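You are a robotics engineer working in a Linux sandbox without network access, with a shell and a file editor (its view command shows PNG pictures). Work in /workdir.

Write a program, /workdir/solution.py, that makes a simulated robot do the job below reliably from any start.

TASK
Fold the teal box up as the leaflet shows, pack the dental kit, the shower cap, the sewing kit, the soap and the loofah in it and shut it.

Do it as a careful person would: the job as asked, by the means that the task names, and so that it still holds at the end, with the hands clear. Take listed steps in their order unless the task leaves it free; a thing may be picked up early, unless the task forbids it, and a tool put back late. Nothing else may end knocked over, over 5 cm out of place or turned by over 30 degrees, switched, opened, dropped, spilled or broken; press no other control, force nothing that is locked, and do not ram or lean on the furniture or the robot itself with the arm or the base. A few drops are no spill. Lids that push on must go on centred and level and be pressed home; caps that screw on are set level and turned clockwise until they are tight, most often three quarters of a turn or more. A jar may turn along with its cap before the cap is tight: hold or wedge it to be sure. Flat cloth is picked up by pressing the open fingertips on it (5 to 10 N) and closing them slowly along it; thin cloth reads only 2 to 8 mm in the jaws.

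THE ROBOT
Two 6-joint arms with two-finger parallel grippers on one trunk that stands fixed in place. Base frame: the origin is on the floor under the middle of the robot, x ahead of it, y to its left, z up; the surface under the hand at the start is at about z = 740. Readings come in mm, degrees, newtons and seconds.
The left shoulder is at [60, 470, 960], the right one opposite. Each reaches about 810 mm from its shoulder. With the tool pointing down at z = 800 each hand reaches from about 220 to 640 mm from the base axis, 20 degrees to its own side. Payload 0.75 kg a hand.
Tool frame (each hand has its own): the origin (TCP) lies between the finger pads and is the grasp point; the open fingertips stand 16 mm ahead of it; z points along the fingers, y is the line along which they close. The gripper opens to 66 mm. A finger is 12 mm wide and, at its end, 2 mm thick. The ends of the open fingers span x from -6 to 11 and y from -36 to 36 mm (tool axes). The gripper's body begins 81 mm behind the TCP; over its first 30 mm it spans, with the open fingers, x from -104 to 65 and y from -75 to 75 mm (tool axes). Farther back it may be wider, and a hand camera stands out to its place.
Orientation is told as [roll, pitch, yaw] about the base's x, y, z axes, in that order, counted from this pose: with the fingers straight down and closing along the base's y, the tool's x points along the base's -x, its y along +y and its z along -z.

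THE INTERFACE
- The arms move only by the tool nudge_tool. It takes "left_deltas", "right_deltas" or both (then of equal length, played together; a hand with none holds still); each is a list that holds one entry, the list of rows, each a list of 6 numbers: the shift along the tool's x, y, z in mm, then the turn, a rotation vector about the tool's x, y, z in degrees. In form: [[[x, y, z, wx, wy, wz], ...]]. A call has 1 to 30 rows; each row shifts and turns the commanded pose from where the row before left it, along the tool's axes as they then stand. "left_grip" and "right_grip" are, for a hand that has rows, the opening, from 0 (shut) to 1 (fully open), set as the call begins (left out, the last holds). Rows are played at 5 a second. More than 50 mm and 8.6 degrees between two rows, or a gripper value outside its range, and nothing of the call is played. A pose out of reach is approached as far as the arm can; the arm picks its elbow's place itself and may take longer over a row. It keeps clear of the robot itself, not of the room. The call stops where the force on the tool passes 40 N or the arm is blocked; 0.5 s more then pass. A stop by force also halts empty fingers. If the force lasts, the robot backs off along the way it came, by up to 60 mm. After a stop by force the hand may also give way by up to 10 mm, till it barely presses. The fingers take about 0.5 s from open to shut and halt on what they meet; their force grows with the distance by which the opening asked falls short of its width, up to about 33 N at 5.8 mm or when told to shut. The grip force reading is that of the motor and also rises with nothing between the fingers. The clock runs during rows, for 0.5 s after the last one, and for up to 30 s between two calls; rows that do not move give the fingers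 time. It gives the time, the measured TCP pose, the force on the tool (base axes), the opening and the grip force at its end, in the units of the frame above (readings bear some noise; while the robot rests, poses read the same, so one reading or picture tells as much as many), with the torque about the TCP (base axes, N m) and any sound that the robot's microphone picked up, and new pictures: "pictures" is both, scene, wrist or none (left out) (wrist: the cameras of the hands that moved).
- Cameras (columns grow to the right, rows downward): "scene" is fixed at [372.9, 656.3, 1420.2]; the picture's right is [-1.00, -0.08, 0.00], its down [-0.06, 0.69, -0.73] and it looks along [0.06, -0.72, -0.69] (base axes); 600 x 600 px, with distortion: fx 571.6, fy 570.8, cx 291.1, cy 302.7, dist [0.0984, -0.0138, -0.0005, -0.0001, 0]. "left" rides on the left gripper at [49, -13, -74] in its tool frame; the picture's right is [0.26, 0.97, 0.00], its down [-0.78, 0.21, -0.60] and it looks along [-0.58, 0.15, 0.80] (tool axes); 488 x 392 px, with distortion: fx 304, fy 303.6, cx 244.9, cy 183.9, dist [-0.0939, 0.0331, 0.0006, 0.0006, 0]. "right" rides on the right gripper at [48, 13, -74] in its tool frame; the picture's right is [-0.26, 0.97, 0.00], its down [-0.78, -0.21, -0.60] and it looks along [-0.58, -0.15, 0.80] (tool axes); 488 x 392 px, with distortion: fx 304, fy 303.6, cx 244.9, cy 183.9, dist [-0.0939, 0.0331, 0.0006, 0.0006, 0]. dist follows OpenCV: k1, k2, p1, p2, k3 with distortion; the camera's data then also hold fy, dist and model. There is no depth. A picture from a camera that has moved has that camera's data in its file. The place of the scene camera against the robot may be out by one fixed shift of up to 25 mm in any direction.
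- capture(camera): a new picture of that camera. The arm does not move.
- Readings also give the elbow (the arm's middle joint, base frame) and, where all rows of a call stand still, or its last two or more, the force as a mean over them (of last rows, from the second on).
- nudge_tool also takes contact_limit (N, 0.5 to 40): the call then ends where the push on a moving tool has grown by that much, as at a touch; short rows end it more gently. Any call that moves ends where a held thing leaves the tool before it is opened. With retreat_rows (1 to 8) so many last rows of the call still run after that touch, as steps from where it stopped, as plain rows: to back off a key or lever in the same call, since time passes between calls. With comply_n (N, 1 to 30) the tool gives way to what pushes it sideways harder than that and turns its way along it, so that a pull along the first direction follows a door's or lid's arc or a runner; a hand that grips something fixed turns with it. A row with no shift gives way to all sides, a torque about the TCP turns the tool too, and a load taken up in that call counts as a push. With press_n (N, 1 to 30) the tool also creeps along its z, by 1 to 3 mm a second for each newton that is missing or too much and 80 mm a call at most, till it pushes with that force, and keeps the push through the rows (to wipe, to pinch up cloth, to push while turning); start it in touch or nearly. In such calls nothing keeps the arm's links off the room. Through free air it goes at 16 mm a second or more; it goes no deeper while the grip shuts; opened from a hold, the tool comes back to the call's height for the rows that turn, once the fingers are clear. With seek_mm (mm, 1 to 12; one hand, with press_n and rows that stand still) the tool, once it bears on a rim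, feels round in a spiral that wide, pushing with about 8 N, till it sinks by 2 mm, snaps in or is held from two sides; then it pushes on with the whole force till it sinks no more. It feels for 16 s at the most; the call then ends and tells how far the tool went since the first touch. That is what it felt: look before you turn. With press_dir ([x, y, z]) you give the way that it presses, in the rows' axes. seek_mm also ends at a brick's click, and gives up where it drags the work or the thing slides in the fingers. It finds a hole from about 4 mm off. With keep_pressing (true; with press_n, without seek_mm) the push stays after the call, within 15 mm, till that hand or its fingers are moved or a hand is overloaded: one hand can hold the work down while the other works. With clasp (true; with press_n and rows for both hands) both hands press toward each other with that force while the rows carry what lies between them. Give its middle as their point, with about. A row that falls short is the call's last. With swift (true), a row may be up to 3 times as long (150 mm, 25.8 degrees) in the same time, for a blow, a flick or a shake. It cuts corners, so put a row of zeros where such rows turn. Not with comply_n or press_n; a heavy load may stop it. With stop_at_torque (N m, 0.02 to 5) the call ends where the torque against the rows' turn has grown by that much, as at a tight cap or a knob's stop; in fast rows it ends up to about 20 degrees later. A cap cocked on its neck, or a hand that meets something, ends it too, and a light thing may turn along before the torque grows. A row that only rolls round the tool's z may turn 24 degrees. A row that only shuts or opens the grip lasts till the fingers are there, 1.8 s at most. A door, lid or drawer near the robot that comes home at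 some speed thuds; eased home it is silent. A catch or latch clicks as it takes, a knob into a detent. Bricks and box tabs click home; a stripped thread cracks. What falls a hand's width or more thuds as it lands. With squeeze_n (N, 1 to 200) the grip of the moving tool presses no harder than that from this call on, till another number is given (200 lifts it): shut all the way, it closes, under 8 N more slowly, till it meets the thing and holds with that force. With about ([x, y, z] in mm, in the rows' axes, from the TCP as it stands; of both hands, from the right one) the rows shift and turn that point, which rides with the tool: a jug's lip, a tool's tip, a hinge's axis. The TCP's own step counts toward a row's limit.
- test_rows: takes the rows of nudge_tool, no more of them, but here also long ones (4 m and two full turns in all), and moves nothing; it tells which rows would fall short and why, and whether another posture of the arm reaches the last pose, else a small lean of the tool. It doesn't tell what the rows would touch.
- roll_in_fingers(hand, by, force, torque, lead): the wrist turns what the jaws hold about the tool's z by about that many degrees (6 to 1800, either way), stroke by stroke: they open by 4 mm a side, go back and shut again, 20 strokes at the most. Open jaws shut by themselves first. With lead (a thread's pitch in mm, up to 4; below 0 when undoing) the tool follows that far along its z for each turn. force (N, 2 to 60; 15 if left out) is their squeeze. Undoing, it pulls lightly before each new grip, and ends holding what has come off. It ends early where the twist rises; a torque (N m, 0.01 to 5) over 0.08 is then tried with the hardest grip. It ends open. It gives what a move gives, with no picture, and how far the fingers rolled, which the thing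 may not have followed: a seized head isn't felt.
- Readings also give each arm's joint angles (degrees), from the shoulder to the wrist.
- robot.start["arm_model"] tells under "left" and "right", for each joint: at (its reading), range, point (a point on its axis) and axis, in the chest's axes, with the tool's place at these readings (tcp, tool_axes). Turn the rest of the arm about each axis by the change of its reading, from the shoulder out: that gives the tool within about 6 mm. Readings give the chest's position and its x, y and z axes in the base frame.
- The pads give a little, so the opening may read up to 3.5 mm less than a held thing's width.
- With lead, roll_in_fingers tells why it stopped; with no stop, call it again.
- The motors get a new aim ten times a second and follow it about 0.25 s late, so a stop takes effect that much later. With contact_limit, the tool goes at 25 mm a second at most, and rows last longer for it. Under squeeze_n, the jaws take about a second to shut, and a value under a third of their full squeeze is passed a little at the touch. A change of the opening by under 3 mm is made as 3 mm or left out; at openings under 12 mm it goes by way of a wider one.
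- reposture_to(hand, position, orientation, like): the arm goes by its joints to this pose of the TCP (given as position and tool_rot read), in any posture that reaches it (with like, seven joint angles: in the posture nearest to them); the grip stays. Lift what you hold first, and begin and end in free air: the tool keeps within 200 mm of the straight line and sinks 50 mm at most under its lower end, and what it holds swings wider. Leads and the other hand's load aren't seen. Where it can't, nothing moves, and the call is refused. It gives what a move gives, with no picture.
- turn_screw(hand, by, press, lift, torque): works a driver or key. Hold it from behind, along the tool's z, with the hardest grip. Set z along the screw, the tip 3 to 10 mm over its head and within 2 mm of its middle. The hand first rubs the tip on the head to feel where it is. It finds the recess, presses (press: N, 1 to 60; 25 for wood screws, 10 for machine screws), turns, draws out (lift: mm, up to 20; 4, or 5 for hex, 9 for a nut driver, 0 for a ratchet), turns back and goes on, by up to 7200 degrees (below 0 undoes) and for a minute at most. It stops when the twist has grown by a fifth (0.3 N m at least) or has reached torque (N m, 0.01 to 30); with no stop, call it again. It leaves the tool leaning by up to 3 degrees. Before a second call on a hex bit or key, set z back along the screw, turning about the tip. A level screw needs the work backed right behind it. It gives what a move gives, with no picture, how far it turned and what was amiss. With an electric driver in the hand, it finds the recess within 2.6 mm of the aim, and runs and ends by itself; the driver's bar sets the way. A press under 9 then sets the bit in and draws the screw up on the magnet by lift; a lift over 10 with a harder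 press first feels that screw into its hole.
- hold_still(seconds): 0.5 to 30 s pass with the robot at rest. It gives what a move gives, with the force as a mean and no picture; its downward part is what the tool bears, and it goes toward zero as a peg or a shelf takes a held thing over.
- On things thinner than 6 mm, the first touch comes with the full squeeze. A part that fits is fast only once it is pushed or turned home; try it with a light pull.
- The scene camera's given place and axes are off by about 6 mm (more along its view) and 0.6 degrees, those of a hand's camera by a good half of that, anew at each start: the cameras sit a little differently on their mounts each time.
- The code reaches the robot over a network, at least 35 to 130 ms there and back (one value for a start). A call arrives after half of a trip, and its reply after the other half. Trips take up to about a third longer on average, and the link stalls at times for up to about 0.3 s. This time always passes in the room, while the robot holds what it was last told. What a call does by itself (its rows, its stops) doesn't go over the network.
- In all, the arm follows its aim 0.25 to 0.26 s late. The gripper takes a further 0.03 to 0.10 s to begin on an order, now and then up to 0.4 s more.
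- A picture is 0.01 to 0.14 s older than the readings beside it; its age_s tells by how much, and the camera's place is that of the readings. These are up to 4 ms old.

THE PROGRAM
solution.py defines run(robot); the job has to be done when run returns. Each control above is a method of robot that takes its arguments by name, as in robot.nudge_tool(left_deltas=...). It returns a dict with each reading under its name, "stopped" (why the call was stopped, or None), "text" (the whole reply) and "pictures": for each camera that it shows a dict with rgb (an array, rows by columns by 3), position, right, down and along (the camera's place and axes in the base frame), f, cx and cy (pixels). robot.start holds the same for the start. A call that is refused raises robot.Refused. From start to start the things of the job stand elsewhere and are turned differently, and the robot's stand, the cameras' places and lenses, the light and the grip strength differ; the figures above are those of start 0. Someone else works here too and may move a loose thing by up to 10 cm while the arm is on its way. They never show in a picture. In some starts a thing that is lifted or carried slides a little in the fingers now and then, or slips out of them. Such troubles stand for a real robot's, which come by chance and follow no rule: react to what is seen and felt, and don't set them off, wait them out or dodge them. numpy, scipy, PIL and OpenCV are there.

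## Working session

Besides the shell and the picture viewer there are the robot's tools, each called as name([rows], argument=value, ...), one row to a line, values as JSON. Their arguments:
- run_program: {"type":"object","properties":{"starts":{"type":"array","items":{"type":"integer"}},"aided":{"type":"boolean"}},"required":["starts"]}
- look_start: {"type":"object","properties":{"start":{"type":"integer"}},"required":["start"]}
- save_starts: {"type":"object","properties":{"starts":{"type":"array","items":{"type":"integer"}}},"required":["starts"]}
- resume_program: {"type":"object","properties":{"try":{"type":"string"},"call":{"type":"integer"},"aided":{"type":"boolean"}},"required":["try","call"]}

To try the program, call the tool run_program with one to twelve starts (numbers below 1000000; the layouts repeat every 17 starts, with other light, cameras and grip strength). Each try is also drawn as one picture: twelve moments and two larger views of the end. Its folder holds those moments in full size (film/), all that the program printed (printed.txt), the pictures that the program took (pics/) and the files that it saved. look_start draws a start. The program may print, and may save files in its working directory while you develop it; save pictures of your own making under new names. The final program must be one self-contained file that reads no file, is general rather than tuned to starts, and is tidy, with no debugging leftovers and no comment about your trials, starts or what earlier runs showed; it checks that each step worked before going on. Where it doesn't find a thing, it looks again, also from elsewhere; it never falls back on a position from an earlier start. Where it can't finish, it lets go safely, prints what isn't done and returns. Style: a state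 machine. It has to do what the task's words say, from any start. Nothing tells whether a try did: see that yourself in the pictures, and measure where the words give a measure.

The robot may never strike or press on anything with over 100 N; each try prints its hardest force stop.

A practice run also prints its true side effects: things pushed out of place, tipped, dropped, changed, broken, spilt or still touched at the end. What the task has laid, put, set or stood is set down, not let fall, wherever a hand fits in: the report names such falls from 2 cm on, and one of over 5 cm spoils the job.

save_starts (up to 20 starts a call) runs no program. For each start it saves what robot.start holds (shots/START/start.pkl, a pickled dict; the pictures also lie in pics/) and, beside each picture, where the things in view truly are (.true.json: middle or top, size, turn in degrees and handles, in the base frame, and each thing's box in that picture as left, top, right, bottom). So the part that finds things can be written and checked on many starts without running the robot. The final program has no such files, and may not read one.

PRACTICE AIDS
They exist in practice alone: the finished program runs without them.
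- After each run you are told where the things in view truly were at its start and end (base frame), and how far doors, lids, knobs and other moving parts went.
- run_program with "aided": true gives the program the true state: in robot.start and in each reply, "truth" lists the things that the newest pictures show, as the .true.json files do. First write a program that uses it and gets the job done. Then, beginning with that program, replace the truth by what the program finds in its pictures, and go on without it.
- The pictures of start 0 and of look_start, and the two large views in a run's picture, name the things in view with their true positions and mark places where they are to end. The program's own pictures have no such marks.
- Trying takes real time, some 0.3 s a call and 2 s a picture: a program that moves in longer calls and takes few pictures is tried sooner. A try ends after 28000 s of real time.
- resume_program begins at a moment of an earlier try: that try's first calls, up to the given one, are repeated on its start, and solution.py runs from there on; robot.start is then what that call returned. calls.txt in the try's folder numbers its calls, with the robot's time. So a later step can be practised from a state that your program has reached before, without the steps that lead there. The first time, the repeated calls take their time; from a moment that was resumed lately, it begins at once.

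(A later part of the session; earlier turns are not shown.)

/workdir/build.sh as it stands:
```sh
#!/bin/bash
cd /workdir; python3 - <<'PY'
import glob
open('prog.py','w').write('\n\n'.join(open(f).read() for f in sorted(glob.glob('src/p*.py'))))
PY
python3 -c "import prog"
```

```bash
cd /workdir && sed -n 1,330p src/p8_job.py
```

```text
# ------------------------------------------------------------------ the job

CARD_SQUEEZE, ITEM_SQUEEZE = 200, 10
GRIPPED = {'pinched': 8, 'gripped': 14}
SWERVES = sorted(range(-45, 46, 5), key=abs)
TRIES = 5


class Job:
    """A state machine: each state does one thing, checks it and returns the next state."""

    def __init__(self, robot):
        self.hands, self.sight = Hands(robot), Sight()
        self.room = self.box = self.board = self.board_home = None
        self.items, self.done, self.tries = {}, set(), {}
        self.step = self.plan = None
        self.state = self.survey

    def run(self):
        while self.state:
            try:
                self.state = self.state()
            except Failed as trouble:
                self.state = self.recover(trouble)

    def attempt(self, what, most=TRIES):
        self.tries[what] = self.tries.get(what, 0) + 1
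        if self.tries[what] > most:
            raise Hopeless(what + ' keeps failing')

    # -------------------------------------------------------------- knowing what is where

    def item_blocks(self, but=None):
        return [block for name, item in self.items.items() if name != but for block in item.shape.blocks(item.state)]

    def blocks(self, but=None):
        """All that a travelling hand has to keep clear of."""
        return self.room.leaflet + BOARD.blocks(self.board) + BOX.blocks(self.box) + self.item_blocks(but)

    def furnish(self, leaflet):
        """Takes the table to be at least as large as the patch on which the things stand."""
        feet = apply(stand(leaflet), np.c_[span(210, -96, 96), np.zeros(4)])
        self.room = Room(np.r_[BOX.rim_points(BOX.frames(self.box)), BOARD.rim_points(BOARD.frames(self.board)), feet])
        self.room.leaflet = leaflet_blocks(stand(leaflet), 10)
        self.refresh_room()

    def refresh_room(self):
        loose = [block for item in self.items.values() if item.state[2] < TABLE + 1 for block in item.shape.blocks(item.state)]
        self.room.board = [(stand(self.board) @ shift(z=15), np.array([90., 120, 15]))] + loose

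    def floor_at(self, point):
        """The height of what a thing at this point lies on."""
        for shape, state in ((BOARD, self.board), (BOX, self.box)):
            if (abs(apply(inv(stand(state)), point)[:2]) < shape.outlines[0].max(0)).all():
                return TABLE + shape.thick
        return TABLE

    def tour(self, target, blocks, been, distances=(330, 420)):
        """Pictures of a point from hand poses unlike those in been."""
        goals = {}
        for h in HANDS[::-1]:
            poses = self.hands.outlooks(h, target, distances)
            poses = poses[self.hands.room(h, poses, blocks, goals.get(OTHER[h])) > 35]
            if len(poses):
                q = ik(h, poses) * [1, 1, 1, 1, 1, .5]
                novelty = np.min([norm(q - p) for p in been[h]], 0) if been.setdefault(h, []) else 0
                k = np.argmax(novelty - 2 * self.hands.effort(h, poses))
                goals[h] = poses[k]
                been[h].append(q[k])
            else:
                goals[h] = self.hands.rest(h, blocks)
        self.hands.travel(goals, blocks, dict.fromkeys(goals, OPEN))
        return self.hands.capture(*goals)

    def watch_box(self, views, rivals=()):
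        """Follows the box into these views; rivals are other shapes that it may have taken."""
        def likeliest(*places):
            states = [np.r_[place[:4], form[4:]] for form in (self.box, *rivals) for place in places]
            return states[np.argmax(self.sight.agreement(BOX, views, states) + 15 * (np.arange(len(states)) < len(places)))]

        state = likeliest(self.box)
        for _ in range(1 + bool(rivals)):
            state = likeliest(self.sight.follow(BOX, views, state, 130, 30, bends(state))[0], state)
        moved = self.box
        self.box = self.sight.fit(BOX, views, state, BOX.modes(x=3, y=3, yaw=1) + bends(state), (12, 8, 5, 3, 3))[0]
        return norm((self.box - moved)[[0, 1, 3]] * [1, 1, 3])

    def look_at_box(self, point=(0, 0, 0), rivals=()):
        """Looks at a point in the frame of the box with all cameras; gives the views."""
        views = self.tour(apply(stand(self.box), point), self.blocks(), {}) + self.hands.capture('scene')
        self.watch_box(views, rivals)
        return views

    def watch_item(self, name, views, radius):
        """Follows an item into these views; tells whether it was seen."""
        shape, state = self.items[name]
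        for radius in (radius, 10):
            state, _, points = self.sight.follow(shape, views, state, radius, 90)
            state[2] = self.floor_at(state[:3])
        if points >= 14:
            self.items[name] = Item(shape, state)
        return points >= 14

    def watch_board(self, views, radius):
        state, _, points = self.sight.follow(BOARD, views, self.board, radius, 30)
        carried = stand(state) @ inv(stand(self.board))
        for name, (shape, s) in self.items.items():
            if s[2] > TABLE + 7:
                self.items[name] = Item(shape, np.r_[apply(carried, s[:3]), s[3] + state[3] - self.board[3], 0])
        self.board = state
        self.refresh_room()
        return points >= 25

    # -------------------------------------------------------------- states

    def survey(self):
        """Finds leaflet, blank, board and items, and calibrates arms and cameras on the blank's outline."""
        self.attempt('the survey', 3)
        hands, sight = self.hands, self.sight
        views = hands.capture(*HANDS, 'scene') if self.tries['the survey'] > 1 else hands.views
        leaflet = sight.find_leaflet(views, np.array([650, 50, TABLE, -90]), 560, 90)[0]
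        box = sight.find(BOX, views, BOX.state(x=380, y=50), 330, 180, 22)[0]
        blocks = leaflet_blocks(stand(leaflet), 40) + [(shift(z=TABLE), np.array([2000, 2000, 50]))]
        been = {}
        for y in (0, -200, 50, -330, -100):
            views = views + self.tour(apply(stand(box), (0, y, 0)), blocks, been, (260, 340, 420))
        views = [v for v in views if v.camera != 'scene'] + hands.capture('scene')
        box = sight.find(BOX, views, box, 130, 30, 14)[0]
        box, _, points = sight.fit(BOX, views, box, BOX.modes(x=30, y=30, yaw=5), (40, 30, 20, 14, 10, 7, 5, 3, 3), True)
        if points < 300:
            raise Failed('the blank is not clearly seen')
        for h, arm in hands.arm.items():
            arm.offsets = sight.errors[h][6:]
            arm.aim, arm.last = arm.pose(), arm.q
        leaflet = sight.find_leaflet(views, leaflet, 45, 10)[0]
        self.box, self.board = box, sight.find(BOARD, views, BOARD.state(x=450, y=-50), 450, 90, 18)[0]
        views += self.tour(self.board[:3], blocks, been)
        self.board = sight.follow(BOARD, views, self.board, 40, 20)[0]
        self.items = {name: Item(shape, shape.state(self.board, z=TABLE + BOARD.thick)) for name, shape in ITEMS.items()}
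        unseen = [name for name in ITEMS if not self.watch_item(name, views, 220)]
        if unseen:
            raise Failed('not found: ' + ', '.join(unseen))
        self.furnish(leaflet)
        return self.choose

    def choose(self):
        """Decides what comes next."""
        stages = [[name for name in stage if name not in self.done] for stage in STAGES]
        self.queue = [stage for stage in stages if stage] + [['shut']]
        if len(self.queue) > 1:
            return self.prepare
        if self.box[4]:
            return self.move_box
        if self.board_home is not None:
            return self.put_board_back
        if any(name not in self.done for name in ITEMS):
            return self.pack
        return self.finish if 'shut' in self.done else self.prepare

    def prepare(self):
        """Looks for a fold of the present stage that can be made where the box lies."""
        for name in self.queue[0]:
            self.step = Step(name, self.box)
            self.plan = abs(self.step.before[4] - self.box[4]) < 15 and self.room.suits(self.step, stand(self.box))
            if self.plan:
                return self.fold
        return self.move_box

    def move_box(self):
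        """Takes the box to a place where the next folds can be made, or where it can be packed and shut."""
        self.attempt('moving the box for ' + self.queue[0][0], 7)
        steps, state = [], self.box
        for name in sum(self.queue, [])[:4]:
            steps.append(Step(name, state))
            state = steps[-1].after
        tilt = steps[0].before[4]
        steps = list(itertools.takewhile(lambda step: bool(step.before[4]) == bool(tilt), steps))
        walled = bool(wall_grips(self.box))
        chart = Chart(self.room, BOX.state(self.box, tilt=max(tilt, self.box[4])), walled)
        unpacked = [name for name in ITEMS if name not in self.done and steps[0].name == 'shut']
        if unpacked and self.board_home is not None:
            self.room.board += BOARD.blocks(self.board_home)
        goals = self.room.prospects(steps, chart, lambda places: 25 * sum((self.ease(name, places) for name in unpacked), np.zeros(len(places))))
        self.refresh_room()
        for way in map(chart.way, goals[:25]):
            if walled:
                legs = self.room.legs(tipping(self.box, way[0][4])[:-1] + way + tipping(way[-1], tilt)[1:])
            else:
                spots = apply(stand(self.box), grid(range(-60, 61, 30), range(-60, 61, 30), [3]))
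                leg = self.room.slide(spots, (np.array(way) - way[0])[:, :3], self.room.board, True)
                legs = leg and len(way) > 1 and [(*leg, way[-1])]
            for hand, path, state in legs or []:
                self.pinch_along(hand, path) if walled else self.slide_along(hand, path, 14, 5)
                self.box = state
                self.look_at_box((0, 130 * bool(state[4]), 0), [BOX.state(state, tilt=t) for t in (0, state[BOX.index('back')])])
            if legs:
                return self.choose
        if self.board_home is None and steps[0].name != 'shut':
            return self.make_room
        raise Hopeless('no place for the fold ' + steps[0].name)

    def make_room(self):
        """Pushes the board away from the box, in a way that can be undone."""
        self.watch_board(self.tour(self.board[:3], self.blocks(), {}), 120)
        away = self.board[:2] - self.box[:2]
        for distance, turn in itertools.product((120, 100, 80, 60, 40), SWERVES):
            heading = atand(away[1], away[0]) + turn
            there = shift(distance * cosd(heading), distance * sind(heading))
            goal = np.r_[apply(there, self.board[:3]), self.board[3:]]
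            if (self.room.shove(self.board, heading, distance, self.item_blocks() + BOX.blocks(self.box))
                    and self.room.shove(goal, heading + 180, distance, [(there @ M, half) for M, half in self.item_blocks()])):
                self.board_home = self.board.copy()
                self.push_board(goal[:2], 20)
                return self.choose
        raise Hopeless('no room can be made')

    def put_board_back(self):
        self.watch_board(self.tour(self.board[:3], self.blocks(), {}), 120)
        self.push_board(self.board_home[:2], 15)
        if norm(self.board[:2] - self.board_home[:2]) > 40:
            print('The board is not back in its place.')
        self.board_home = None
        return self.choose

    def push_board(self, goal, tolerance):
        """Pushes the board as near to a goal as it can be brought."""
        for _ in range(4):
            x, y = goal - self.board[:2]
            blocks = self.item_blocks() + BOX.blocks(self.box)
            ways = (self.room.shove(self.board, atand(y, x) + turn, np.hypot(x, y) * cosd(turn), blocks) for turn in SWERVES)
            way = np.hypot(x, y) > tolerance and next(filter(None, ways), None)
            if not way:
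                return
            self.slide_along(*way, 3, 3)
            self.watch_board(self.tour(np.r_[goal, TABLE], self.blocks(), {}), 140)

    def fold(self):
        """Makes the planned fold, with the other hand holding the box down."""
        step, plan, hands = self.step, self.plan, self.hands
        self.attempt('getting to ' + step.name, 3 * TRIES)
        worker, holder = plan.hand, OTHER[plan.hand]
        goals = {worker: stand(self.box) @ poses_of(plan.stroke)[0]}
        if step.press:
            goals[holder] = stand(self.box) @ shift(z=30) @ plan.hold
        self.approach(goals, {worker: plan.stroke.moves[0].grip, holder: 0}, stand(self.box) @ poses_of(plan.stroke))
        if self.watch_box(hands.capture(*goals, 'scene')) > 12:
            return self.prepare
        self.attempt('the fold ' + step.name)
        if step.press:
            hands.go(holder, stand(self.box) @ shift(z=8) @ plan.hold, stand(self.box) @ plan.hold, mm=8)
            hands.stay(holder, 3, load=(0, 0, -step.press, *MID))
        place = stand(self.sight.fit(BOX, hands.capture(worker), self.box, BOX.modes(x=2, y=2, yaw=.6) + bends(self.box), (10, 6, 4, 3))[0])
        clicks, after = hands.clicks, step.after
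        try:
            reached = self.perform(worker, plan.stroke, place, step.press)
            if reached:
                after = BOX.state(after, **{step.name: at_rest(reached)})
        except Failed as trouble:
            print(step.name + ':', trouble)
            self.withdraw(worker)
            after = step.before
        if step.press:
            self.let_go(holder)
        self.box = np.r_[self.box[:4], after[4:]]
        self.look_at_box(plan.stroke.frame[:3, 3], [step.after, step.before] + step.failures)
        if step.achieved(self.box) and (step.name != 'tabs' or hands.clicks or self.tries['the fold tabs'] > 2):
            self.done.add(step.name)
        elif step.name == 'tabs':
            self.done.discard('inner')
        return self.choose

    def pack(self):
        """Takes an item to the box, or to a place from which that can be done; the one with the least choice goes first."""
        names = sorted((name for name in ITEMS if name not in self.done), key=lambda name: self.ease(name, stand(self.box)[None])[0] or 9)
        name = next(filter(self.find_transfer, names), None)
        if not name:
            return self.move_box
        self.attempt('packing the ' + name, 8)
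        self.seek(name)
        way = self.find_transfer(name)
        if way and self.pick(name, way):
            self.put(name, way)
            self.seek(name)
            if in_box(self.items[name], self.box):
                self.done.add(name)
        return self.choose

    def ease(self, name, places):
        """For each place of the box, the share of its slots to which an item can be taken directly."""
        home = np.eye(4) if self.board_home is None else stand(self.board_home) @ inv(stand(self.board))
        shape, state = self.items[name]
        return slot_share(self.room, shape, home @ stand(state), [(home @ M, half) for M, half in self.item_blocks(name)],
                          BOX.state(unplaced(self.box), tilt=0), places)

    def find_transfer(self, name):
        item, others = self.items[name], self.item_blocks(name)
        return transfer(self.room, item, BOX.blocks(self.box, ['base']) + others, *berths(item, self.box, others), self.stopovers(name))

    def pick(self, name, way):
        """Lifts an item; tells whether it was still where it had been seen."""
        hands, hand, arm = self.hands, way.hand, self.hands.arm[way.hand]
        shape, state = self.items[name]
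        wide = min(OPEN, way.width + PICK_PLAY)
        self.approach({hand: shift(z=60) @ stand(state) @ way.grip}, {hand: wide}, (way.goal @ way.grip)[None])
        if not self.watch_item(name, hands.capture(hand), 120) or norm((self.items[name].state - state)[[0, 1, 3]]) > 10:
            return False
        pose = stand(self.items[name].state) @ way.grip
        hands.go(hand, shift(z=28) @ pose, mm=9)
        arm.trim()
        hands.go(hand, pose, mm=8)
        if arm.error()[2] > 6:
            raise Failed('a finger stands on the ' + name)
        hands.stay(hand, 6, grip=0, squeeze_n=ITEM_SQUEEZE)
        if abs(arm.width - way.width + 2) > 7:
            raise Failed('the ' + name + ' is not between the jaws')
        arm.opening = way.width
        points = apply(inv(way.grip), outline_points(shape)[::2])
        hands.cargo[hand] = np.c_[points, np.full(len(points), 10)]
        hands.go(hand, shift(z=45) @ pose, mm=12)
        return True

    def put(self, name, way):
        """Carries the held item to its goal and sets it down."""
        hands, hand = self.hands, way.hand
        pose = way.goal @ way.grip
        hands.travel({hand: shift(z=70) @ pose}, self.blocks(name))
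        hands.go(hand, shift(z=28) @ pose, mm=9)
        hands.arm[hand].trim()
        hands.go(hand, shift(z=-1) @ pose, mm=6)
        self.items[name] = Item(self.items[name].shape, np.r_[way.goal[:3, 3], atand(way.goal[1, 0], way.goal[0, 0]), 0])
```

```bash
cd /workdir && sed -n 331,500p src/p8_job.py; cat bg.sh flow.sh brief.sh; nproc
```

```text
        hands.stay(hand, 3, grip=way.width + PUT_PLAY)
        hands.cargo[hand] = np.zeros((0, 4))
        hands.go(hand, shift(z=20) @ pose, shift(z=75) @ pose, mm=15)

    def seek(self, name):
        """Looks for an item where it was last, then from other places and ever farther round."""
        been = {}
        for radius in (120, 200, 400, 600):
            last = self.items[name].state[:3]
            target = last if radius < 300 else (last + self.box[:3]) / 2
            views = self.tour(target, self.blocks(), been) + self.hands.capture('scene')
            self.watch_box(views)
            if self.watch_item(name, views, radius):
                return self.refresh_room()
        raise Hopeless('the ' + name + ' is not to be seen')

    def stopovers(self, name):
        """Free places for an item on the table and on the board."""
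        outline = outline_points(self.items[name].shape)
        table = places_of(grid(range(240, 600, 35), range(-400, 500, 35), range(0, 180, 30)))
        table = table[(gap((apply(table, outline), 0), self.blocks(name) + [DECK]) > 25) & (self.room.inside(apply(table, outline)).min(1) > 5)]
        board = places_of(grid(range(-60, 61, 20), range(-90, 91, 30), range(0, 180, 30)))
        board = stand(self.board) @ shift(z=BOARD.thick - TABLE) @ board[(abs(apply(board, outline)[..., :2]) < BOARD.size[:2] / 2 + 8).all((1, 2))]
        return np.r_[table, board[gap((apply(board, outline), 0), self.item_blocks(name) + BOX.blocks(self.box)) > 12]]

    def finish(self):
        self.hands.travel({h: self.hands.rest(h, self.blocks()) for h in HANDS}, self.blocks())
        print('The box is folded, packed and shut.')

    def recover(self, trouble):
        """Gets the hands clear after a failure, and looks again."""
        print('Trouble:', trouble)
        self.tries['recovering'] = self.tries.get('recovering', 0) + 1
        for hand in sorted(HANDS, key=lambda h: -self.hands.arm[h].pose()[2, 3]):
            self.withdraw(hand)
        if isinstance(trouble, Hopeless) or self.tries['recovering'] > 20:
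            print('Not done:', ', '.join(name for name in sum(STAGES, []) + list(ITEMS) + ['shut'] if name not in self.done))
            return None
        return self.review if self.room else self.survey

    def review(self):
        self.look_at_box()
        return self.choose

    # -------------------------------------------------------------- handiwork

    def approach(self, goals, grips, work):
        """Takes hands to their goals; a hand without one gets out of the way of the other's work."""
        for hand, other in OTHER.items():
            if other not in goals:
                poses = np.r_[work, [goals[hand]]]
                if apart(arm_balls(hand, poses), arm_balls(other, self.hands.arm[other].aim)).min() < 90:
                    goals = {**goals, other: self.hands.rest(other, self.blocks())}
        self.hands.travel(goals, self.blocks(), {h: grips[h] for h in grips if h in goals})

    def perform(self, hand, stroke, place, press):
        """Plays a stroke while the other hand presses and pushes back; gives the angle that it gauged."""
        hands, other = self.hands, OTHER[hand]
        arm, frame, flip = hands.arm[hand], place @ stroke.frame, rot('z', stroke.flip)
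        hold, goal, bias, reached = hands.arm[other].aim, arm.aim, arm.bias.copy(), None
        share = .45 if slippery(hold) else .8
        for m in stroke.moves:
            force, point = frame[:3, :3] @ m.force, apply(flip, m.point)
            goals = [frame @ M @ flip for M in m.poses] or [goal]
            goal = goals[-1]
            for _ in range(3):
                if press:
                    press = max(press - max(hands.arm[other].force - 29, 0), 4)
                path = [arm.aim]
                for M in goals:
                    path += line(path[-1], M, m.mm, 8 if m.mm > 20 else 4, m.rows)
                paths, loads = {hand: path[1:]}, {hand: (*force, *point)}
                if press:
                    paths[other], loads[other] = [hold] * len(paths[hand]), (*-share * force[:2], -press, *MID)
                try:
                    hands.move(paths, loads, {hand: m.grip}, squeeze_n=CARD_SQUEEZE if m.grip == 0 else None)
                    break
                except Blocked as stop:
                    if 'left the tool' in str(stop) or other + ' hand' in str(stop):
                        goals, press = [goal], press and press - 4 * ('force' in str(stop))
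                    elif m.force[2] < -8:
                        break
                    else:
                        raise
            u, _, w = apply(inv(frame) @ arm.pose(), point)
            off = (apply(arm.pose(), point) - apply(goal, point)) @ frame[:3, :3]
            if m.duty == 'feel':
                if abs(off[2]) > 6:
                    raise Failed('the table is not where it should be')
                frame = frame @ shift(z=off[2])
            elif m.duty == 'aim':
                arm.trim()
                bias = arm.bias.copy()
            elif m.duty == 'edge' and off[0] < -4:
                raise Failed('the finger has missed the edge')
            elif m.duty == 'stay low':
                arm.bias[2] -= max(0, off[2] - .5)
            elif m.duty == 'rise':
                arm.bias = bias
            elif m.duty in GRIPPED and not .8 < arm.width < GRIPPED[m.duty]:
                raise Failed('the card is not between the jaws')
            elif m.duty == 'gauge':
                reached = atand(w - 1.5, u) % 360 + 2
            elif m.duty == 'release':
                self.let_go(other)
                press = 0
        return reached

    def let_go(self, hand):
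        """Lifts a hand that presses on something."""
        arm = self.hands.arm[hand]
        if apply(arm.aim, MID)[2] < TABLE + WALL_TOP + 15:
            self.hands.stay(hand, 2, load=NO_LOAD)
            self.hands.go(hand, shift(z=8) @ arm.aim, shift(z=65) @ arm.aim, mm=20)

    def withdraw(self, hand):
        """Opens a hand a little and lifts it clear, whatever it was doing."""
        arm = self.hands.arm[hand]
        try:
            self.hands.go(hand, arm.pose(), least=3, load=NO_LOAD, grip=min(OPEN, arm.width + 14))
            self.hands.cargo[hand] = np.zeros((0, 4))
            rise = np.clip(TABLE + 130 - arm.aim[2, 3], 20, 110)
            ways = grid((0, -.4, .4), (0, -.4, .4), (1, .6))[:, None] * np.linspace(0, rise, 6)[1:, None]
            paths = shift(*np.moveaxis(ways, -1, 0)) @ arm.aim
            room = self.hands.room(hand, paths, [], self.hands.arm[OTHER[hand]].pose(), 0).min(1)
            self.hands.go(hand, paths[np.argmax(np.minimum(room, 4)), -1], mm=15)
            self.hands.settle(hand)
        except Blocked as stop:
            print('The', hand, 'hand is held up:', stop)

    def pinch_along(self, hand, path):
        """Pinches a wall of the box at the first pose, takes it along the others and lets go."""
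        hands = self.hands
        self.approach({hand: path[0] @ shift(z=-55)}, {hand: 36}, path)
        before = stand(self.box)
        if self.watch_box(hands.capture(hand, 'scene')) > 12:
            raise Failed('the box has moved')
        hands.go(hand, stand(self.box) @ inv(before) @ path[0], mm=12)
        hands.stay(hand, 3, grip=0, squeeze_n=CARD_SQUEEZE)
        if not .8 < hands.arm[hand].width < 12:
            raise Failed('the wall is not between the jaws')
        hands.go(hand, *shift(z=2) @ path[1:], path[-1], mm=20, deg=5)
        hands.stay(hand, 2, grip=30)
        hands.go(hand, path[-1] @ shift(z=-60))

    def slide_along(self, hand, path, press, push):
        """Sets the shut fingers down at the first pose, and takes them along the others with these forces."""
        hands, arm = self.hands, self.hands.arm[hand]
        way = (path[-1] - path[0])[:3, 3] / norm((path[-1] - path[0])[:3, 3])
        self.approach({hand: shift(z=55) @ path[0]}, {hand: 0}, path)
        hands.go(hand, shift(z=30) @ path[0], mm=9)
        arm.trim()
        hands.go(hand, path[0], mm=7)
        hands.stay(hand, 3, load=(0, 0, -press, *MID))
        if arm.error()[2] > 5:
            raise Failed('the fingers stand on something')
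        hands.go(hand, path[1], mm=6, load=(*push * way[:2], -press, *MID))
        hands.go(hand, *path[1:], mm=10)
        arm.bias = np.zeros(3)
        hands.go(hand, arm.pose(), least=3, load=(0, 0, -press, *MID))
        self.let_go(hand)


def run(robot):
    Job(robot).run()
#!/bin/bash
# bg.sh layouts... : dream in the background (2 at a time) from a frozen copy; results in /workdir/dream.txt
mkdir -p /tmp/dr && cp /workdir/{prog,dream,fake,world}.py /workdir/layouts.pkl /tmp/dr/ && cd /tmp/dr || exit 1
export OMP_NUM_THREADS=1 OPENBLAS_NUM_THREADS=1
echo "$@" | tr ' ' '\n' | nohup nice -n 19 xargs -P ${P:-2} -n 1 python3 dream.py > /workdir/dream.txt 2>&1 &
[ -n "$WAIT" ] && wait && cat /workdir/dream.txt
#!/bin/bash
# flow.sh NNN : one paragraph for each start of a run
for d in /workdir/runs/$1*; do echo "## $(basename $d)"; grep -v -E '^      [0-9]|^   see|^      STOP' $d/out.txt | sed -E 's/^== ([0-9]+) t[0-9]+ real[0-9]+ (fold )?/\1:/; s/ (left|right) margin /(\1 /; s/\((l|r)[a-z]+ ([0-9]+)/(\1\2)/; s/ \(the readings are.*//; s/; the commanded pose.*//; s/the force on the tool passed its limit at/F/; s/right_/r/g; s/left_/l/g; s/front_ear/fe/g; s/back_ear/be/g; s/move_box/mv/; s/^Not done.*/GAVE UP/' | cut -c1-160 | tr '\n' ' '; echo; done
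#!/bin/bash
# brief.sh run : states, troubles and the last sighting of each state
grep -v '^      [0-9]' /workdir/runs/$1/out.txt | sed -e 's/np.float64//g; s/array//g; s/  */ /g' | awk '/^ see [0-9]+ box/{last=$0; next} {if(last!="")print last; last=""; print} END{if(last!="")print last}' | cut -c1-${2:-200}
2
```

```bash
cd /workdir && ./build.sh && echo '{"troubles": 3, "folds": 2, "real": 3600}' > cfg.json && ./bg.sh 1 2 3 4 5 6 8 9 10 11 12 13 14 15 16; cat st.sh calls.sh
```

```text
#!/bin/bash
# st.sh run a b [drop]: worker's moves only
./calls.sh $1 $2 $3 "${4:-R|L|rbe|lbe}" | sed -E 's/(g[0-9]+) [LR]\[[^g]*g0/\1/; s/ [0-9]+,[-0-9]+,74[0-2]\/[-0-9]+\/0//; s/ \(the readings.*//' | cut -c1-170
#!/bin/bash
# calls.sh run from to [drop-regex]: the moves between two call numbers
awk -v a=$2 -v b=$3 '/^      [0-9]/{n=$1} n>=a && n<=b' /workdir/runs/$1/out.txt | sed -E -e 's/  */ /g' -e "s/ (${4:-zzz})=[-0-9/]+//g" | cut -c1-220
```

run_program(starts=[0,4,15,7], aided=true)

```text
start 0: the program ran to its end; ended at 582 s after 359 calls; force stops 0; side effects: none; picture: runs/067_start0/film.png
truly, at the start (base frame, mm): teal box middle [330.0, 3.0, 741.0], turned -4.0 degrees; dental kit middle [268.0, -315.0, 758.0], turned 85.0 degrees; teal box inside top [330.0, 5.0, 743.0], turned -4.0 degrees; shower cap middle [346.0, -369.0, 758.0], turned 85.0 degrees; sewing kit middle [353.0, -274.0, 756.0], turned 85.0 degrees; soap middle [433.0, -376.0, 757.0], turned 85.0 degrees; loofah middle [441.0, -281.0, 759.0], turned 85.0 degrees; sundries board middle [359.0, -322.0, 744.0], turned 85.0 degrees; teal box left side middle [203.0, 12.0, 741.0], turned to 0.0 degrees (shut 90.0, open 0.0); teal box front wall middle [322.0, -109.0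, 741.0], turned to -0.0 degrees (shut 90.0, open 0.0); teal box left front ear middle [195.0, -100.0, 741.0], turned to -0.0 degrees (shut 90.0, open 0.0); teal box wall top middle [320.0, -138.0, 741.0], turned to -0.0 degrees (shut 90.0, open 0.0); teal box back wall middle [338.0, 115.0, 741.0], turned to -0.0 degrees (shut 90.0, open 0.0); teal box inner wall middle [318.0, -166.0, 741.0], turned to -0.0 degrees (shut 90.0, open 0.0); teal box left back ear middle [212.0, 123.0, 741.0], turned to 0.0 degrees (shut 90.0, open 0.0); teal box right side middle [457.0, -6.0, 741.0], turned to 0.0 degrees (shut 90.0, open 0.0)
truly, at the end (base frame, mm): teal box middle [375.0, 172.0, 742.0], turned 176.0 degrees; dental kit middle [268.0, -315.0, 758.0], turned 85.0 degrees; teal box inside top [375.0, 170.0, 743.0], turned 176.0 degrees; shower cap middle [346.0, -369.0, 758.0], turned 85.0 degrees; sewing kit middle [353.0, -274.0, 756.0], turned 85.0 degrees; soap middle [433.0, -376.0, 757.0], turned 85.0 degrees; loofah middle [441.0, -281.0, 759.0], turned 85.0 degrees; teal box right side middle [274.0, 179.0, 767.0], turned to 89.3 degrees (shut 90.0, open 0.0); teal box right back ear middle [296.0, 94.0, 767.0], turned to 89.0 degrees (shut 90.0, open 0.0); teal box wall top middle [381.0, 255.0, 793.0], turned to 80.3 degrees (shut 90.0, open 0.0); teal box front wall middle [382.0, 258.0, 767.0], turned to 89.5 degrees (shut 90.0, open 0.0); teal box back wall middle [367.0, 60.0, 742.0], turned to -0.1 degrees (shut 90.0, open 0.0); teal box inner wall middle [381.0, 251.0, 769.0], turned to 98.8 degrees (shut 90.0, open 0.0); teal box right lid wing middle [243.0, -42.0, 742.0], turned to 0.1 degrees (shut 90.0, open 0.0); teal box left back ear middle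 [442.0, 83.0, 767.0], turned to 88.6 degrees (shut 90.0, open 0.0); teal box lid middle [359.0, -47.0, 741.0], turned to 0.1 degrees (shut 90.0, open 0.0)
truly, parts that move: teal box left side turns from 90 (shut) to 0 (open) degrees: 0 at the start, 0 to 160.7 on the way, 89.5 at the end; teal box front wall turns from 90 (shut) to 0 (open) degrees: -0 at the start, -0 to 90.6 on the way, 89.5 at the end; teal box left front ear turns from 90 (shut) to 0 (open) degrees: -0 at the start, -77.1 to 163.1 on the way, 89.6 at the end; teal box wall top turns from 90 (shut) to 0 (open) degrees: -0 at the start, -0 to 137.6 on the way, 80.3 at the end; teal box back wall turns from 90 (shut) to 0 (open) degrees: -0 at the start, -2.5 to 10.2 on the way, -0.1 at the end; teal box inner wall turns from 90 (shut) to 0 (open) degrees: -0 at the start, -0 to 109.5 on the way, 98.8 at the end; teal box left back ear turns from 90 (shut) to 0 (open) degrees: 0 at the start, -77.1 to 157.8 on the way, 88.6 at the end; teal box right side turns from 90 (shut) to 0 (open) degrees: 0 at the start, 0 to 160.6 on the way, 89.3 at the end

start 4: the program ran to its end; ended at 1051 s after 628 calls; force stops 0; side effects: none; picture: runs/067_start4/film.png
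truly, at the start (base frame, mm): teal box middle [421.0, 94.0, 741.0], turned 26.0 degrees; dental kit middle [503.0, -210.0, 758.0], turned -2.0 degrees; teal box inside top [420.0, 96.0, 743.0], turned 26.0 degrees; shower cap middle [453.0, -291.0, 758.0], turned -2.0 degrees; sewing kit middle [549.0, -293.0, 756.0], turned -2.0 degrees; soap middle [451.0, -379.0, 757.0], turned -2.0 degrees; loofah middle [547.0, -381.0, 759.0], turned -2.0 degrees; sundries board middle [501.0, -302.0, 744.0], turned -2.0 degrees; teal box left side middle [307.0, 37.0, 741.0], turned to 0.0 degrees (shut 90.0, open 0.0); teal box left front ear middle [357.0, -63.0, 741.0], turned to -0.0 degrees (shut 90.0, open 0.0); teal box front wall middle [471.0, -6.0, 741.0], turned to -0.0 degrees (shut 90.0, open 0.0); teal box wall top middle [484.0, -32.0, 741.0], turned to -0.0 degrees (shut 90.0, open 0.0); teal box left back ear middle [257.0, 138.0, 741.0], turned to 0.0 degrees (shut 90.0, open 0.0); teal box inner wall middle [496.0, -58.0, 741.0], turned to -0.0 degrees (shut 90.0, open 0.0); teal box back wall middle [371.0, 195.0, 741.0], turned to -0.0 degrees (shut 90.0, open 0.0); teal box right side middle [535.0, 151.0, 741.0], turned to 0.0 degrees (shut 90.0, open 0.0)
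truly, at the end (base frame, mm): teal box middle [362.0, -22.0, 741.0], turned -48.0 degrees; dental kit middle [404.0, 22.0, 753.0], turned 133.0 degrees; teal box inside top [363.0, -21.0, 743.0], turned -48.0 degrees; shower cap middle [304.0, -18.0, 753.0], turned -46.0 degrees; sewing kit middle [353.0, 18.0, 751.0], turned -48.0 degrees; soap middle [408.0, -44.0, 752.0], turned 136.0 degrees; loofah middle [368.0, -80.0, 754.0], turned 140.0 degrees; sundries board middle [501.0, -302.0, 744.0], turned -2.0 degrees; teal box left lid wing middle [357.0, 106.0, 860.0], turned to 87.9 degrees (shut 90.0, open 0.0); teal box right side middle [430.0, -97.0, 767.0], turned to 91.0 degrees (shut 90.0, open 0.0); teal box left back ear middle [375.0, 89.0, 767.0], turned to 88.5 degrees (shut 90.0, open 0.0)
truly, parts that move: teal box left side turns from 90 (shut) to 0 (open) degrees: 0 at the start, 0 to 158.7 on the way, 89.8 at the end; teal box left front ear turns from 90 (shut) to 0 (open) degrees: -0 at the start, -71 to 157.1 on the way, 89.6 at the end; teal box front wall turns from 90 (shut) to 0 (open) degrees: -0 at the start, -0.3 to 90.6 on the way, 89.5 at the end; teal box wall top turns from 90 (shut) to 0 (open) degrees: -0 at the start, -0.2 to 130.3 on the way, 94.8 at the end; teal box left back ear turns from 90 (shut) to 0 (open) degrees: 0 at the start, -71 to 157.2 on the way, 88.5 at the end; teal box inner wall turns from 90 (shut) to 0 (open) degrees: -0 at the start, -0 to 106.6 on the way, 84.4 at the end; teal box back wall turns from 90 (shut) to 0 (open) degrees: -0 at the start, -1.9 to 91.4 on the way, 50.9 at the end; teal box right side turns from 90 (shut) to 0 (open) degrees: 0 at the start, 0 to 160.7 on the way, 91 at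 the end

start 15: the program ran to its end; ended at 364 s after 225 calls; force stops 0; side effects: none; picture: runs/067_start15/film.png
truly, at the start (base frame, mm): teal box middle [381.0, 82.0, 741.0], turned 17.0 degrees; dental kit middle [558.0, -394.0, 758.0], turned -118.0 degrees; teal box inside top [380.0, 84.0, 743.0], turned 17.0 degrees; shower cap middle [508.0, -314.0, 758.0], turned -118.0 degrees; sewing kit middle [463.0, -399.0, 756.0], turned -118.0 degrees; soap middle [430.0, -273.0, 757.0], turned -118.0 degrees; loofah middle [385.0, -358.0, 759.0], turned -118.0 degrees; teal box left front ear middle [293.0, -63.0, 741.0], turned to -0.0 degrees (shut 90.0, open 0.0); teal box left side middle [259.0, 44.0, 741.0], turned to 0.0 degrees (shut 90.0, open 0.0); teal box front wall middle [414.0, -25.0, 741.0], turned to -0.0 degrees (shut 90.0, open 0.0); teal box wall top middle [423.0, -53.0, 741.0], turned to -0.0 degrees (shut 90.0, open 0.0); teal box inner wall middle [432.0, -80.0, 741.0], turned to -0.0 degrees (shut 90.0, open 0.0); teal box left back ear middle [226.0, 151.0, 741.0], turned to 0.0 degrees (shut 90.0, open 0.0); teal box back wall middle [347.0, 189.0, 741.0], turned to -0.0 degrees (shut 90.0, open 0.0); teal box right front ear middle [536.0, 13.0, 741.0], turned to -0.0 degrees (shut 90.0, open 0.0); teal box right side middle [502.0, 120.0, 741.0], turned to 0.0 degrees (shut 90.0, open 0.0)
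truly, at the end (base frame, mm): teal box middle [419.0, 23.0, 742.0], turned -21.0 degrees; dental kit middle [558.0, -394.0, 758.0], turned -118.0 degrees; teal box inside top [420.0, 25.0, 743.0], turned -21.0 degrees; shower cap middle [508.0, -314.0, 758.0], turned -118.0 degrees; sewing kit middle [463.0, -399.0, 756.0], turned -118.0 degrees; soap middle [430.0, -273.0, 757.0], turned -118.0 degrees; loofah middle [385.0, -358.0, 759.0], turned -118.0 degrees; teal box left side middle [325.0, 60.0, 767.0], turned to 90.0 degrees (shut 90.0, open 0.0); teal box left back ear middle [346.0, 164.0, 767.0], turned to -41.4 degrees (shut 90.0, open 0.0); teal box back wall middle [461.0, 128.0, 742.0], turned to -0.0 degrees (shut 90.0, open 0.0); teal box left front ear middle [321.0, -29.0, 767.0], turned to 87.2 degrees (shut 90.0, open 0.0); teal box right side middle [514.0, -14.0, 767.0], turned to 88.6 degrees (shut 90.0, open 0.0); teal box right back ear middle [569.0, 78.0, 767.0], turned to -37.8 degrees (shut 90.0, open 0.0); teal box right front ear middle [457.0, -82.0, 768.0], turned to 89.0 degrees (shut 90.0, open 0.0); teal box front wall middle [378.0, -81.0, 742.0], turned to 0.0 degrees (shut 90.0, open 0.0); teal box lid middle [500.0, 227.0, 741.0], turned to 0.0 degrees (shut 90.0, open 0.0)
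truly, parts that move: teal box left front ear turns from 90 (shut) to 0 (open) degrees: -0 at the start, -78.4 to 153.1 on the way, 87.2 at the end; teal box left side turns from 90 (shut) to 0 (open) degrees: 0 at the start, 0 to 161 on the way, 90 at the end; teal box front wall turns from 90 (shut) to 0 (open) degrees: -0 at the start, -6 to 0.4 on the way, 0 at the end; teal box wall top turns from 90 (shut) to 0 (open) degrees: -0 at the start, -0.2 to 1.5 on the way, -0.1 at the end; teal box inner wall turns from 90 (shut) to 0 (open) degrees: -0 at the start, -0 to 3 on the way, 0.1 at the end; teal box left back ear turns from 90 (shut) to 0 (open) degrees: 0 at the start, -78.4 to 0.1 on the way, -41.4 at the end; teal box back wall turns from 90 (shut) to 0 (open) degrees: -0 at the start, -0.3 to 0.1 on the way, -0 at the end; teal box right front ear turns from 90 (shut) to 0 (open) degrees: -0 at the start, -76 to 157.2 on the way, 89 at the end

start 7: the program ran to its end; ended at 568 s after 360 calls; force stops 0; side effects: none; picture: runs/067_start7/film.png
truly, at the start (base frame, mm): teal box middle [379.0, 50.0, 741.0], turned 11.0 degrees; dental kit middle [334.0, -379.0, 758.0], turned 101.0 degrees; teal box inside top [379.0, 52.0, 743.0], turned 11.0 degrees; shower cap middle [424.0, -411.0, 758.0], turned 101.0 degrees; sewing kit middle [406.0, -317.0, 756.0], turned 101.0 degrees; soap middle [510.0, -395.0, 757.0], turned 101.0 degrees; loofah middle [492.0, -300.0, 759.0], turned 101.0 degrees; teal box left front ear middle [277.0, -85.0, 741.0], turned to -0.0 degrees (shut 90.0, open 0.0); teal box left side middle [255.0, 25.0, 741.0], turned to 0.0 degrees (shut 90.0, open 0.0); teal box front wall middle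 [402.0, -60.0, 741.0], turned to -0.0 degrees (shut 90.0, open 0.0); teal box wall top middle [407.0, -88.0, 741.0], turned to -0.0 degrees (shut 90.0, open 0.0); teal box inner wall middle [413.0, -116.0, 741.0], turned to -0.0 degrees (shut 90.0, open 0.0); teal box left back ear middle [233.0, 135.0, 741.0], turned to 0.0 degrees (shut 90.0, open 0.0); teal box back wall middle [357.0, 160.0, 741.0], turned to -0.0 degrees (shut 90.0, open 0.0); teal box right front ear middle [526.0, -35.0, 741.0], turned to -0.0 degrees (shut 90.0, open 0.0); teal box right side middle [504.0, 75.0, 741.0], turned to 0.0 degrees (shut 90.0, open 0.0)
truly, at the end (base frame, mm): teal box middle [389.0, 158.0, 742.0], turned 173.0 degrees; dental kit middle [334.0, -379.0, 758.0], turned 101.0 degrees; teal box inside top [389.0, 156.0, 743.0], turned 173.0 degrees; shower cap middle [424.0, -411.0, 758.0], turned 101.0 degrees; loofah middle [492.0, -300.0, 759.0], turned 101.0 degrees; teal box right side middle [288.0, 171.0, 767.0], turned to 89.1 degrees (shut 90.0, open 0.0); teal box right front ear middle [328.0, 251.0, 767.0], turned to 88.4 degrees (shut 90.0, open 0.0); teal box inner wall middle [401.0, 246.0, 793.0], turned to 37.3 degrees (shut 90.0, open 0.0); teal box left back ear middle [451.0, 65.0, 767.0], turned to 88.5 degrees (shut 90.0, open 0.0); teal box wall top middle [404.0, 272.0, 785.0], turned to 76.5 degrees (shut 90.0, open 0.0); teal box right back ear middle [306.0, 84.0, 767.0], turned to 88.8 degrees (shut 90.0, open 0.0); teal box front wall middle [403.0, 259.0, 762.0], turned to 52.3 degrees (shut 90.0, open 0.0); teal box back wall middle [375.0, 47.0, 742.0], turned to -0.1 degrees (shut 90.0, open 0.0); teal box lid middle [361.0, -60.0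, 741.0], turned to 0.1 degrees (shut 90.0, open 0.0); teal box left lid wing middle [476.0, -78.0, 742.0], turned to 0.3 degrees (shut 90.0, open 0.0); teal box left side middle [490.0, 145.0, 767.0], turned to 89.1 degrees (shut 90.0, open 0.0)
truly, parts that move: teal box left front ear turns from 90 (shut) to 0 (open) degrees: -0 at the start, -76.8 to 161.2 on the way, 88.6 at the end; teal box left side turns from 90 (shut) to 0 (open) degrees: 0 at the start, 0 to 160.6 on the way, 89.1 at the end; teal box front wall turns from 90 (shut) to 0 (open) degrees: -0 at the start, -0 to 90.6 on the way, 52.3 at the end; teal box wall top turns from 90 (shut) to 0 (open) degrees: -0 at the start, -0 to 148.1 on the way, 76.5 at the end; teal box inner wall turns from 90 (shut) to 0 (open) degrees: -0 at the start, -0 to 73.4 on the way, 37.3 at the end; teal box left back ear turns from 90 (shut) to 0 (open) degrees: 0 at the start, -76.7 to 157.4 on the way, 88.5 at the end; teal box back wall turns from 90 (shut) to 0 (open) degrees: -0 at the start, -0.4 to 9.8 on the way, -0.1 at the end; teal box right front ear turns from 90 (shut) to 0 (open) degrees: -0 at the start, -76.8 to 160.5 on the way, 88.4 at the end
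```

```bash
cd /workdir; ./flow.sh 067; cat dream.txt | cut -c1-400
```

```text
## 067_start0
0:survey 26:right(r18) 61:mv 75:left(l28) 106:rfe(l28) 129:lfe(l28) 153:rbe(l28) 177:lbe(l28) 201:front(l12) 234:inner(l28) inner: the card is not between the jaws 271:inner(l28) 309:tabs(l28) 324:inner(l28) == end 359 t582 real888 ['front', 'inner', 'left', 'lbe', 'lfe', 'right', 'rbe', 'rfe'] 
## 067_start15
0:survey 25:right(l27) 56:mv 82:left(l28) 114:rfe(r28) 139:lfe(l28) 165:lbe(l28) lbe: the card is not between the jaws 186:lbe(l28) lbe: the card is not between the jaws 205:lbe(l28) lbe: the card is not between the jaws == end 225 t363 real520 ['left', 'lfe', 'right', 'rfe'] 
## 067_start4
0:survey 21:right(l26) 54:left(r28) 86:lfe(r28) 110:rbe(l28) 134:lbe(l28) lbe: the card is not between the jaws 153:mv 166:rfe(l28) 189:lbe(r28) 214:front(l28) 249:inner(l28) inner: the card is not between the jaws 284:inner(l28) 318:tabs(l28) 333:mv 346:back(l28) 374:lwing(r27) 405:flap(r28) 434:mv 446:rwing(l28) 477:mv 492:pack 512:pack 518:pack 539:pack 560:pack 581:pack 600:shut(l28) 627:finish The box is folded, packed and shut. == end 628 t1051 real1446 ['back', 'dental kit', 'flap', 'front', 'inner', 'left', 'lbe', 'lfe', 'lwing', 'loofah', 'right', 'rbe', 'rfe', 'rwing', 'sewing kit' 
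## 067_start7
0:survey 23:right(l25) 55:mv 68:left(l28) 99:rfe(l28) 122:lfe(l28) 145:rbe(l28) 170:lbe(l28) 194:front(l28) 227:front(l28) 251:inner(l28) inner: the card is not between the jaws 286:inner(l28) inner: the card is not between the jaws 323:inner(l28) inner: the card is not between the jaws == end 360 t568 real856 ['front', 'left', 'lbe', 'lfe', 'right', 'rbe', 'rfe'] 
2 r:L28 ->[274 194 43  0] board[ 83 -86] push:r30 left0 l> ->[386 146 25  0] l:R28 rfe:L21 lfe:R28 rbe:L28 l> ->[402 18 151  0] lbe:R28 f:L28 i:L28 t:L28 l> ->[386 194 169  0] b:L28 lw:R28 f:R28 l> ->[370 242 193 36] rw:R28 l> ->[338 18 331  0] board[-83 86] push:r30 left0 se:r24 sh:r24 so:r0 lo:r0 de:l38 s:L28 | DONE sim 744 calls 406 pics 165 cpu 210 low 13
1 drag:l0 ->[301 19 -27  0] r:R28 l> ->[381 163 21  0] l:R20 rfe:L28 lfe:L28 rbe:L28 l> ->[397  3 -3  0] lbe:L28 f:R28 i:R28 t:R28 b:R28 l> ->[509 83 93 36] rw:L28 lw:R28 l> ->[461 275 147 36] f:R28 l> ->[333 -29 -27  0] de:r0 sh:r0 se:r0 so:r0 lo:r0 s:L26 | DONE sim 756 calls 402 pics 160 cpu 231 low 20
3 r:L28 l> ->[365 177 76  0] l:R28 l> ->[365 177 64  0] rfe:L18 ->[365 177 64  0] board[ 61 -104] push:r15 left1 l> ->[397 65 34  0] lfe:R28 rbe:L28 lbe:R18 f:R21 i:R28 t:R28 b:R27 r> ->[ 525 -127  28  36] rw:L28 lw:R28 f:L28 l> ->[317 17 -8  0] board[-60 103] push:r30 left1 de:r24 sh:r24 se:r0 so:l36 lo:r0 s:L28 | DONE sim 727 calls 406 pics 165 cpu 172 low 15
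4 r:L28 l:R27 lfe:R28 rbe:L28 l> ->[357 158 164  0] rfe:L28 lbe:L28 f:L28 i:L28 t:L28 l> ->[357 190 188  0] b:L28 f:R20 r> ->[293 110 254 36] rw:R28 lw:L28 l> ->[341 14 302  0] de:r24 sh:r0 se:r0 so:r12 lo:r0 s:L27 | DONE sim 681 calls 372 pics 152 cpu 152 low 7
6 r:L28 ->[290 231 44  0] board[ 73 -95] push:r30 left1 l> ->[370 231 176  0] l:L27 rfe:L28 lfe:L28 rbe:L27 lbe:L28 f:L13 i:L28 t:L28 b:L28 f:R28 l> ->[322 279 212 36] rw:R28 lw:L22 l> ->[322 135 344  0] board[-73 94] push:r30 left1 so:l48 sh:r12 se:l24 lo:l12 de:r0~ de:l24 s:L28 | DONE sim 753 calls 404 pics 162 cpu 141 low 13
5 r:L28 l> ->[350 197 79  0] l:R22 ->[350 197 79  0] board[ 67 -100] push:r30 left1 l> ->[398 165 139  0] rfe:L28 lfe:L28 rbe:L17 lbe:L19 l> ->[302 181 175  0] f:L28 i:L28 t:L28 b:L28 lw:R27 f:R16 l> ->[318 293 205 36] rw:R28 l> ->[334 69 307  0] board[-66 99] push:r30 left1 sh:r24 se:r0 so:r24 lo:r12 l> ->[350 117 325  0] l> ->[334 101 331  0] de:r36~ de:l36 s:L28 | DONE sim 789 calls 431 pics 18
8 r:L28 l> ->[351 190 80  0] l:R28 l> ->[367 206 32  0] rfe:L23 rbe:L28 ->[367 206 32  0] board[ 63 -102] push:r30 left1 l> ->[351 62 158  0] lfe:L28 lbe:R28 f:L28 i:L28 t:L28 l> ->[335 206 176  0] b:L28 lw:R24 f:R28 l> ->[335 254 200 36] rw:R28 l> ->[335 78 302  0] board[-62 101] push:r15 left1 se:r24 sh:r24 so:r0 lo:r12 l> ->[351 110 308  0] de:l38~ de:l0 s:L28 | DONE sim 802 calls 438 pics 182 
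9 r:L17 ->[312 274 55  0] board[ 78 -92] push:l30 left0 l> ->[392 162 79  0] l:R28 rfe:L20 lfe:L17 rbe:L20 lbe:L13 l> ->[424 114 133  0] f:L28 i:L28 t:L28 l> ->[328 258 187  0] b:L28 f:R28 l> ->[296 274 217 36] rw:R28 lw:L28 l> ->[392 162 385  0] board[-77 91] push:r42 left0 se:l48 lo:l36 sh:l24 so:l12 de:l36~ de:l24 s:L28 | DONE sim 769 calls 419 pics 172 cpu 166 low -7
11 r:L28 l> ->[388 182 89  0] l:R28 rfe:L28 lfe:L21 rbe:L26 l> ->[324 70 155  0] lbe:R28 f:L28 i:L28 t:L28 l> ->[324 278 173  0] b:L28 lw:L28 f:R28 l> ->[340 358 203 36] rw:R28 l> ->[340 102 329  0] sh:r24 se:r12 so:r24 lo:r12 l> ->[340 102 335  0] l> ->[356 102 233  0] l> ->[324 38 233  0] l> ->[324 54 239  0] l> ->[324 38 233  0] l> ->[324 54 239  0] TROUBLE(moving the box for shut keeps failing
10 r:L20 l> ->[397 246 144  0] l:L28 rfe:L28 lfe:L28 rbe:L17 lbe:L15 l> ->[349 166 162  0] f:L28 i:L28 t:L28 l> ->[349 86 24  0] b:R28 l> ->[509 166 84 36] rw:L28 lw:R26 l> ->[573 278 126 36] f:R28 l> ->[333 118 -12  0] so:r24 sh:r12 se:r48 lo:r36~ lo:r12 l> ->[333 134 -18  0] l> ->[333 150 -24  0] l> ->[333 150 -18  0] l> ->[333 166 -24  0] l> ->[333 166 -18  0] l> ->[333 182 -24  0] TROUBLE(movi
13 r:L28 ->[307 138 56  0] TROUBLE(no room can be made) | FAIL sim 45 calls 30 pics 9 cpu 23 low 34
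14 r:L28 ->[302 229 54  0] board[ 11 -119] push:l30 left0 l> ->[398 197 90  0] l:R25 rfe:L28 lfe:L28 rbe:L28 l> ->[366 53 150  0] lbe:R28 f:L28 i:L28 t:L28 l> ->[318 277 180  0] b:L28 lw:L26 f:R28 l> ->[318 293 210 36] rw:R28 l> ->[334 101 354  0] board[-11 120] push:r15 left0 se:r48 de:l24 sh:r24 so:r0 l> ->[334 101 342  0] l> ->[334 85 342  0] l> ->[334 69 342  0] lo:r12 s:L28 | DONE sim 769 cal
12 drag:l0 ->[312 242 80  0] r:L24 ->[312 242 80  0] board[ 51 -109] push:l30 left0 l> ->[376 162 26  0] l:R26 rfe:L26 lfe:R22 rbe:L28 l> ->[376 82 146  0] lbe:R28 f:L28 i:L28 t:L28 l> ->[392 258 164  0] b:L28 f:R28 l> ->[328 338 200 36] rw:R28 lw:L28 l> ->[328 194 272  0] board[-51 108] push:r42 left0 sh:r48~ de:l24 sh:l0 l> ->[344 210 290  0] se:l12 l> ->[360 242 278  0] l> ->[360 226 284  0] l>
15 r:L27 l:R12 lfe:R28 rbe:L28 l> ->[365  2 -7  0] rfe:R28 lbe:L28 f:R28 i:R28 t:R28 b:R28 l> ->[525 -78 35 36] rw:L28 lw:R28 f:L28 l> ->[333 -46 -49  0] de:r0 sh:r0 se:r0 so:r0 lo:r0 s:L28 | DONE sim 687 calls 370 pics 147 cpu 107 low 12
16 r:L28 l> ->[352 190 80  0] l:R28 l> ->[384 190 86  0] rfe:L18 lfe:L18 rbe:L18 l> ->[320 110 158  0] lbe:R26 f:L28 i:L28 t:L28 l> ->[368 190 146  0] b:L28 lw:R28 l> ->[544 254 128 36] rw:L28 f:R28 l> ->[320 62 -52  0] se:r24 sh:r36 so:r12 lo:r0 l> ->[352 110 -58  0] l> ->[368 158 -64  0] l> ->[368 142 -64  0] l> ->[368 126 -64  0] l> ->[368 110 -64  0] l> ->[368 158 -64  0] TROUBLE(moving the bo
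```

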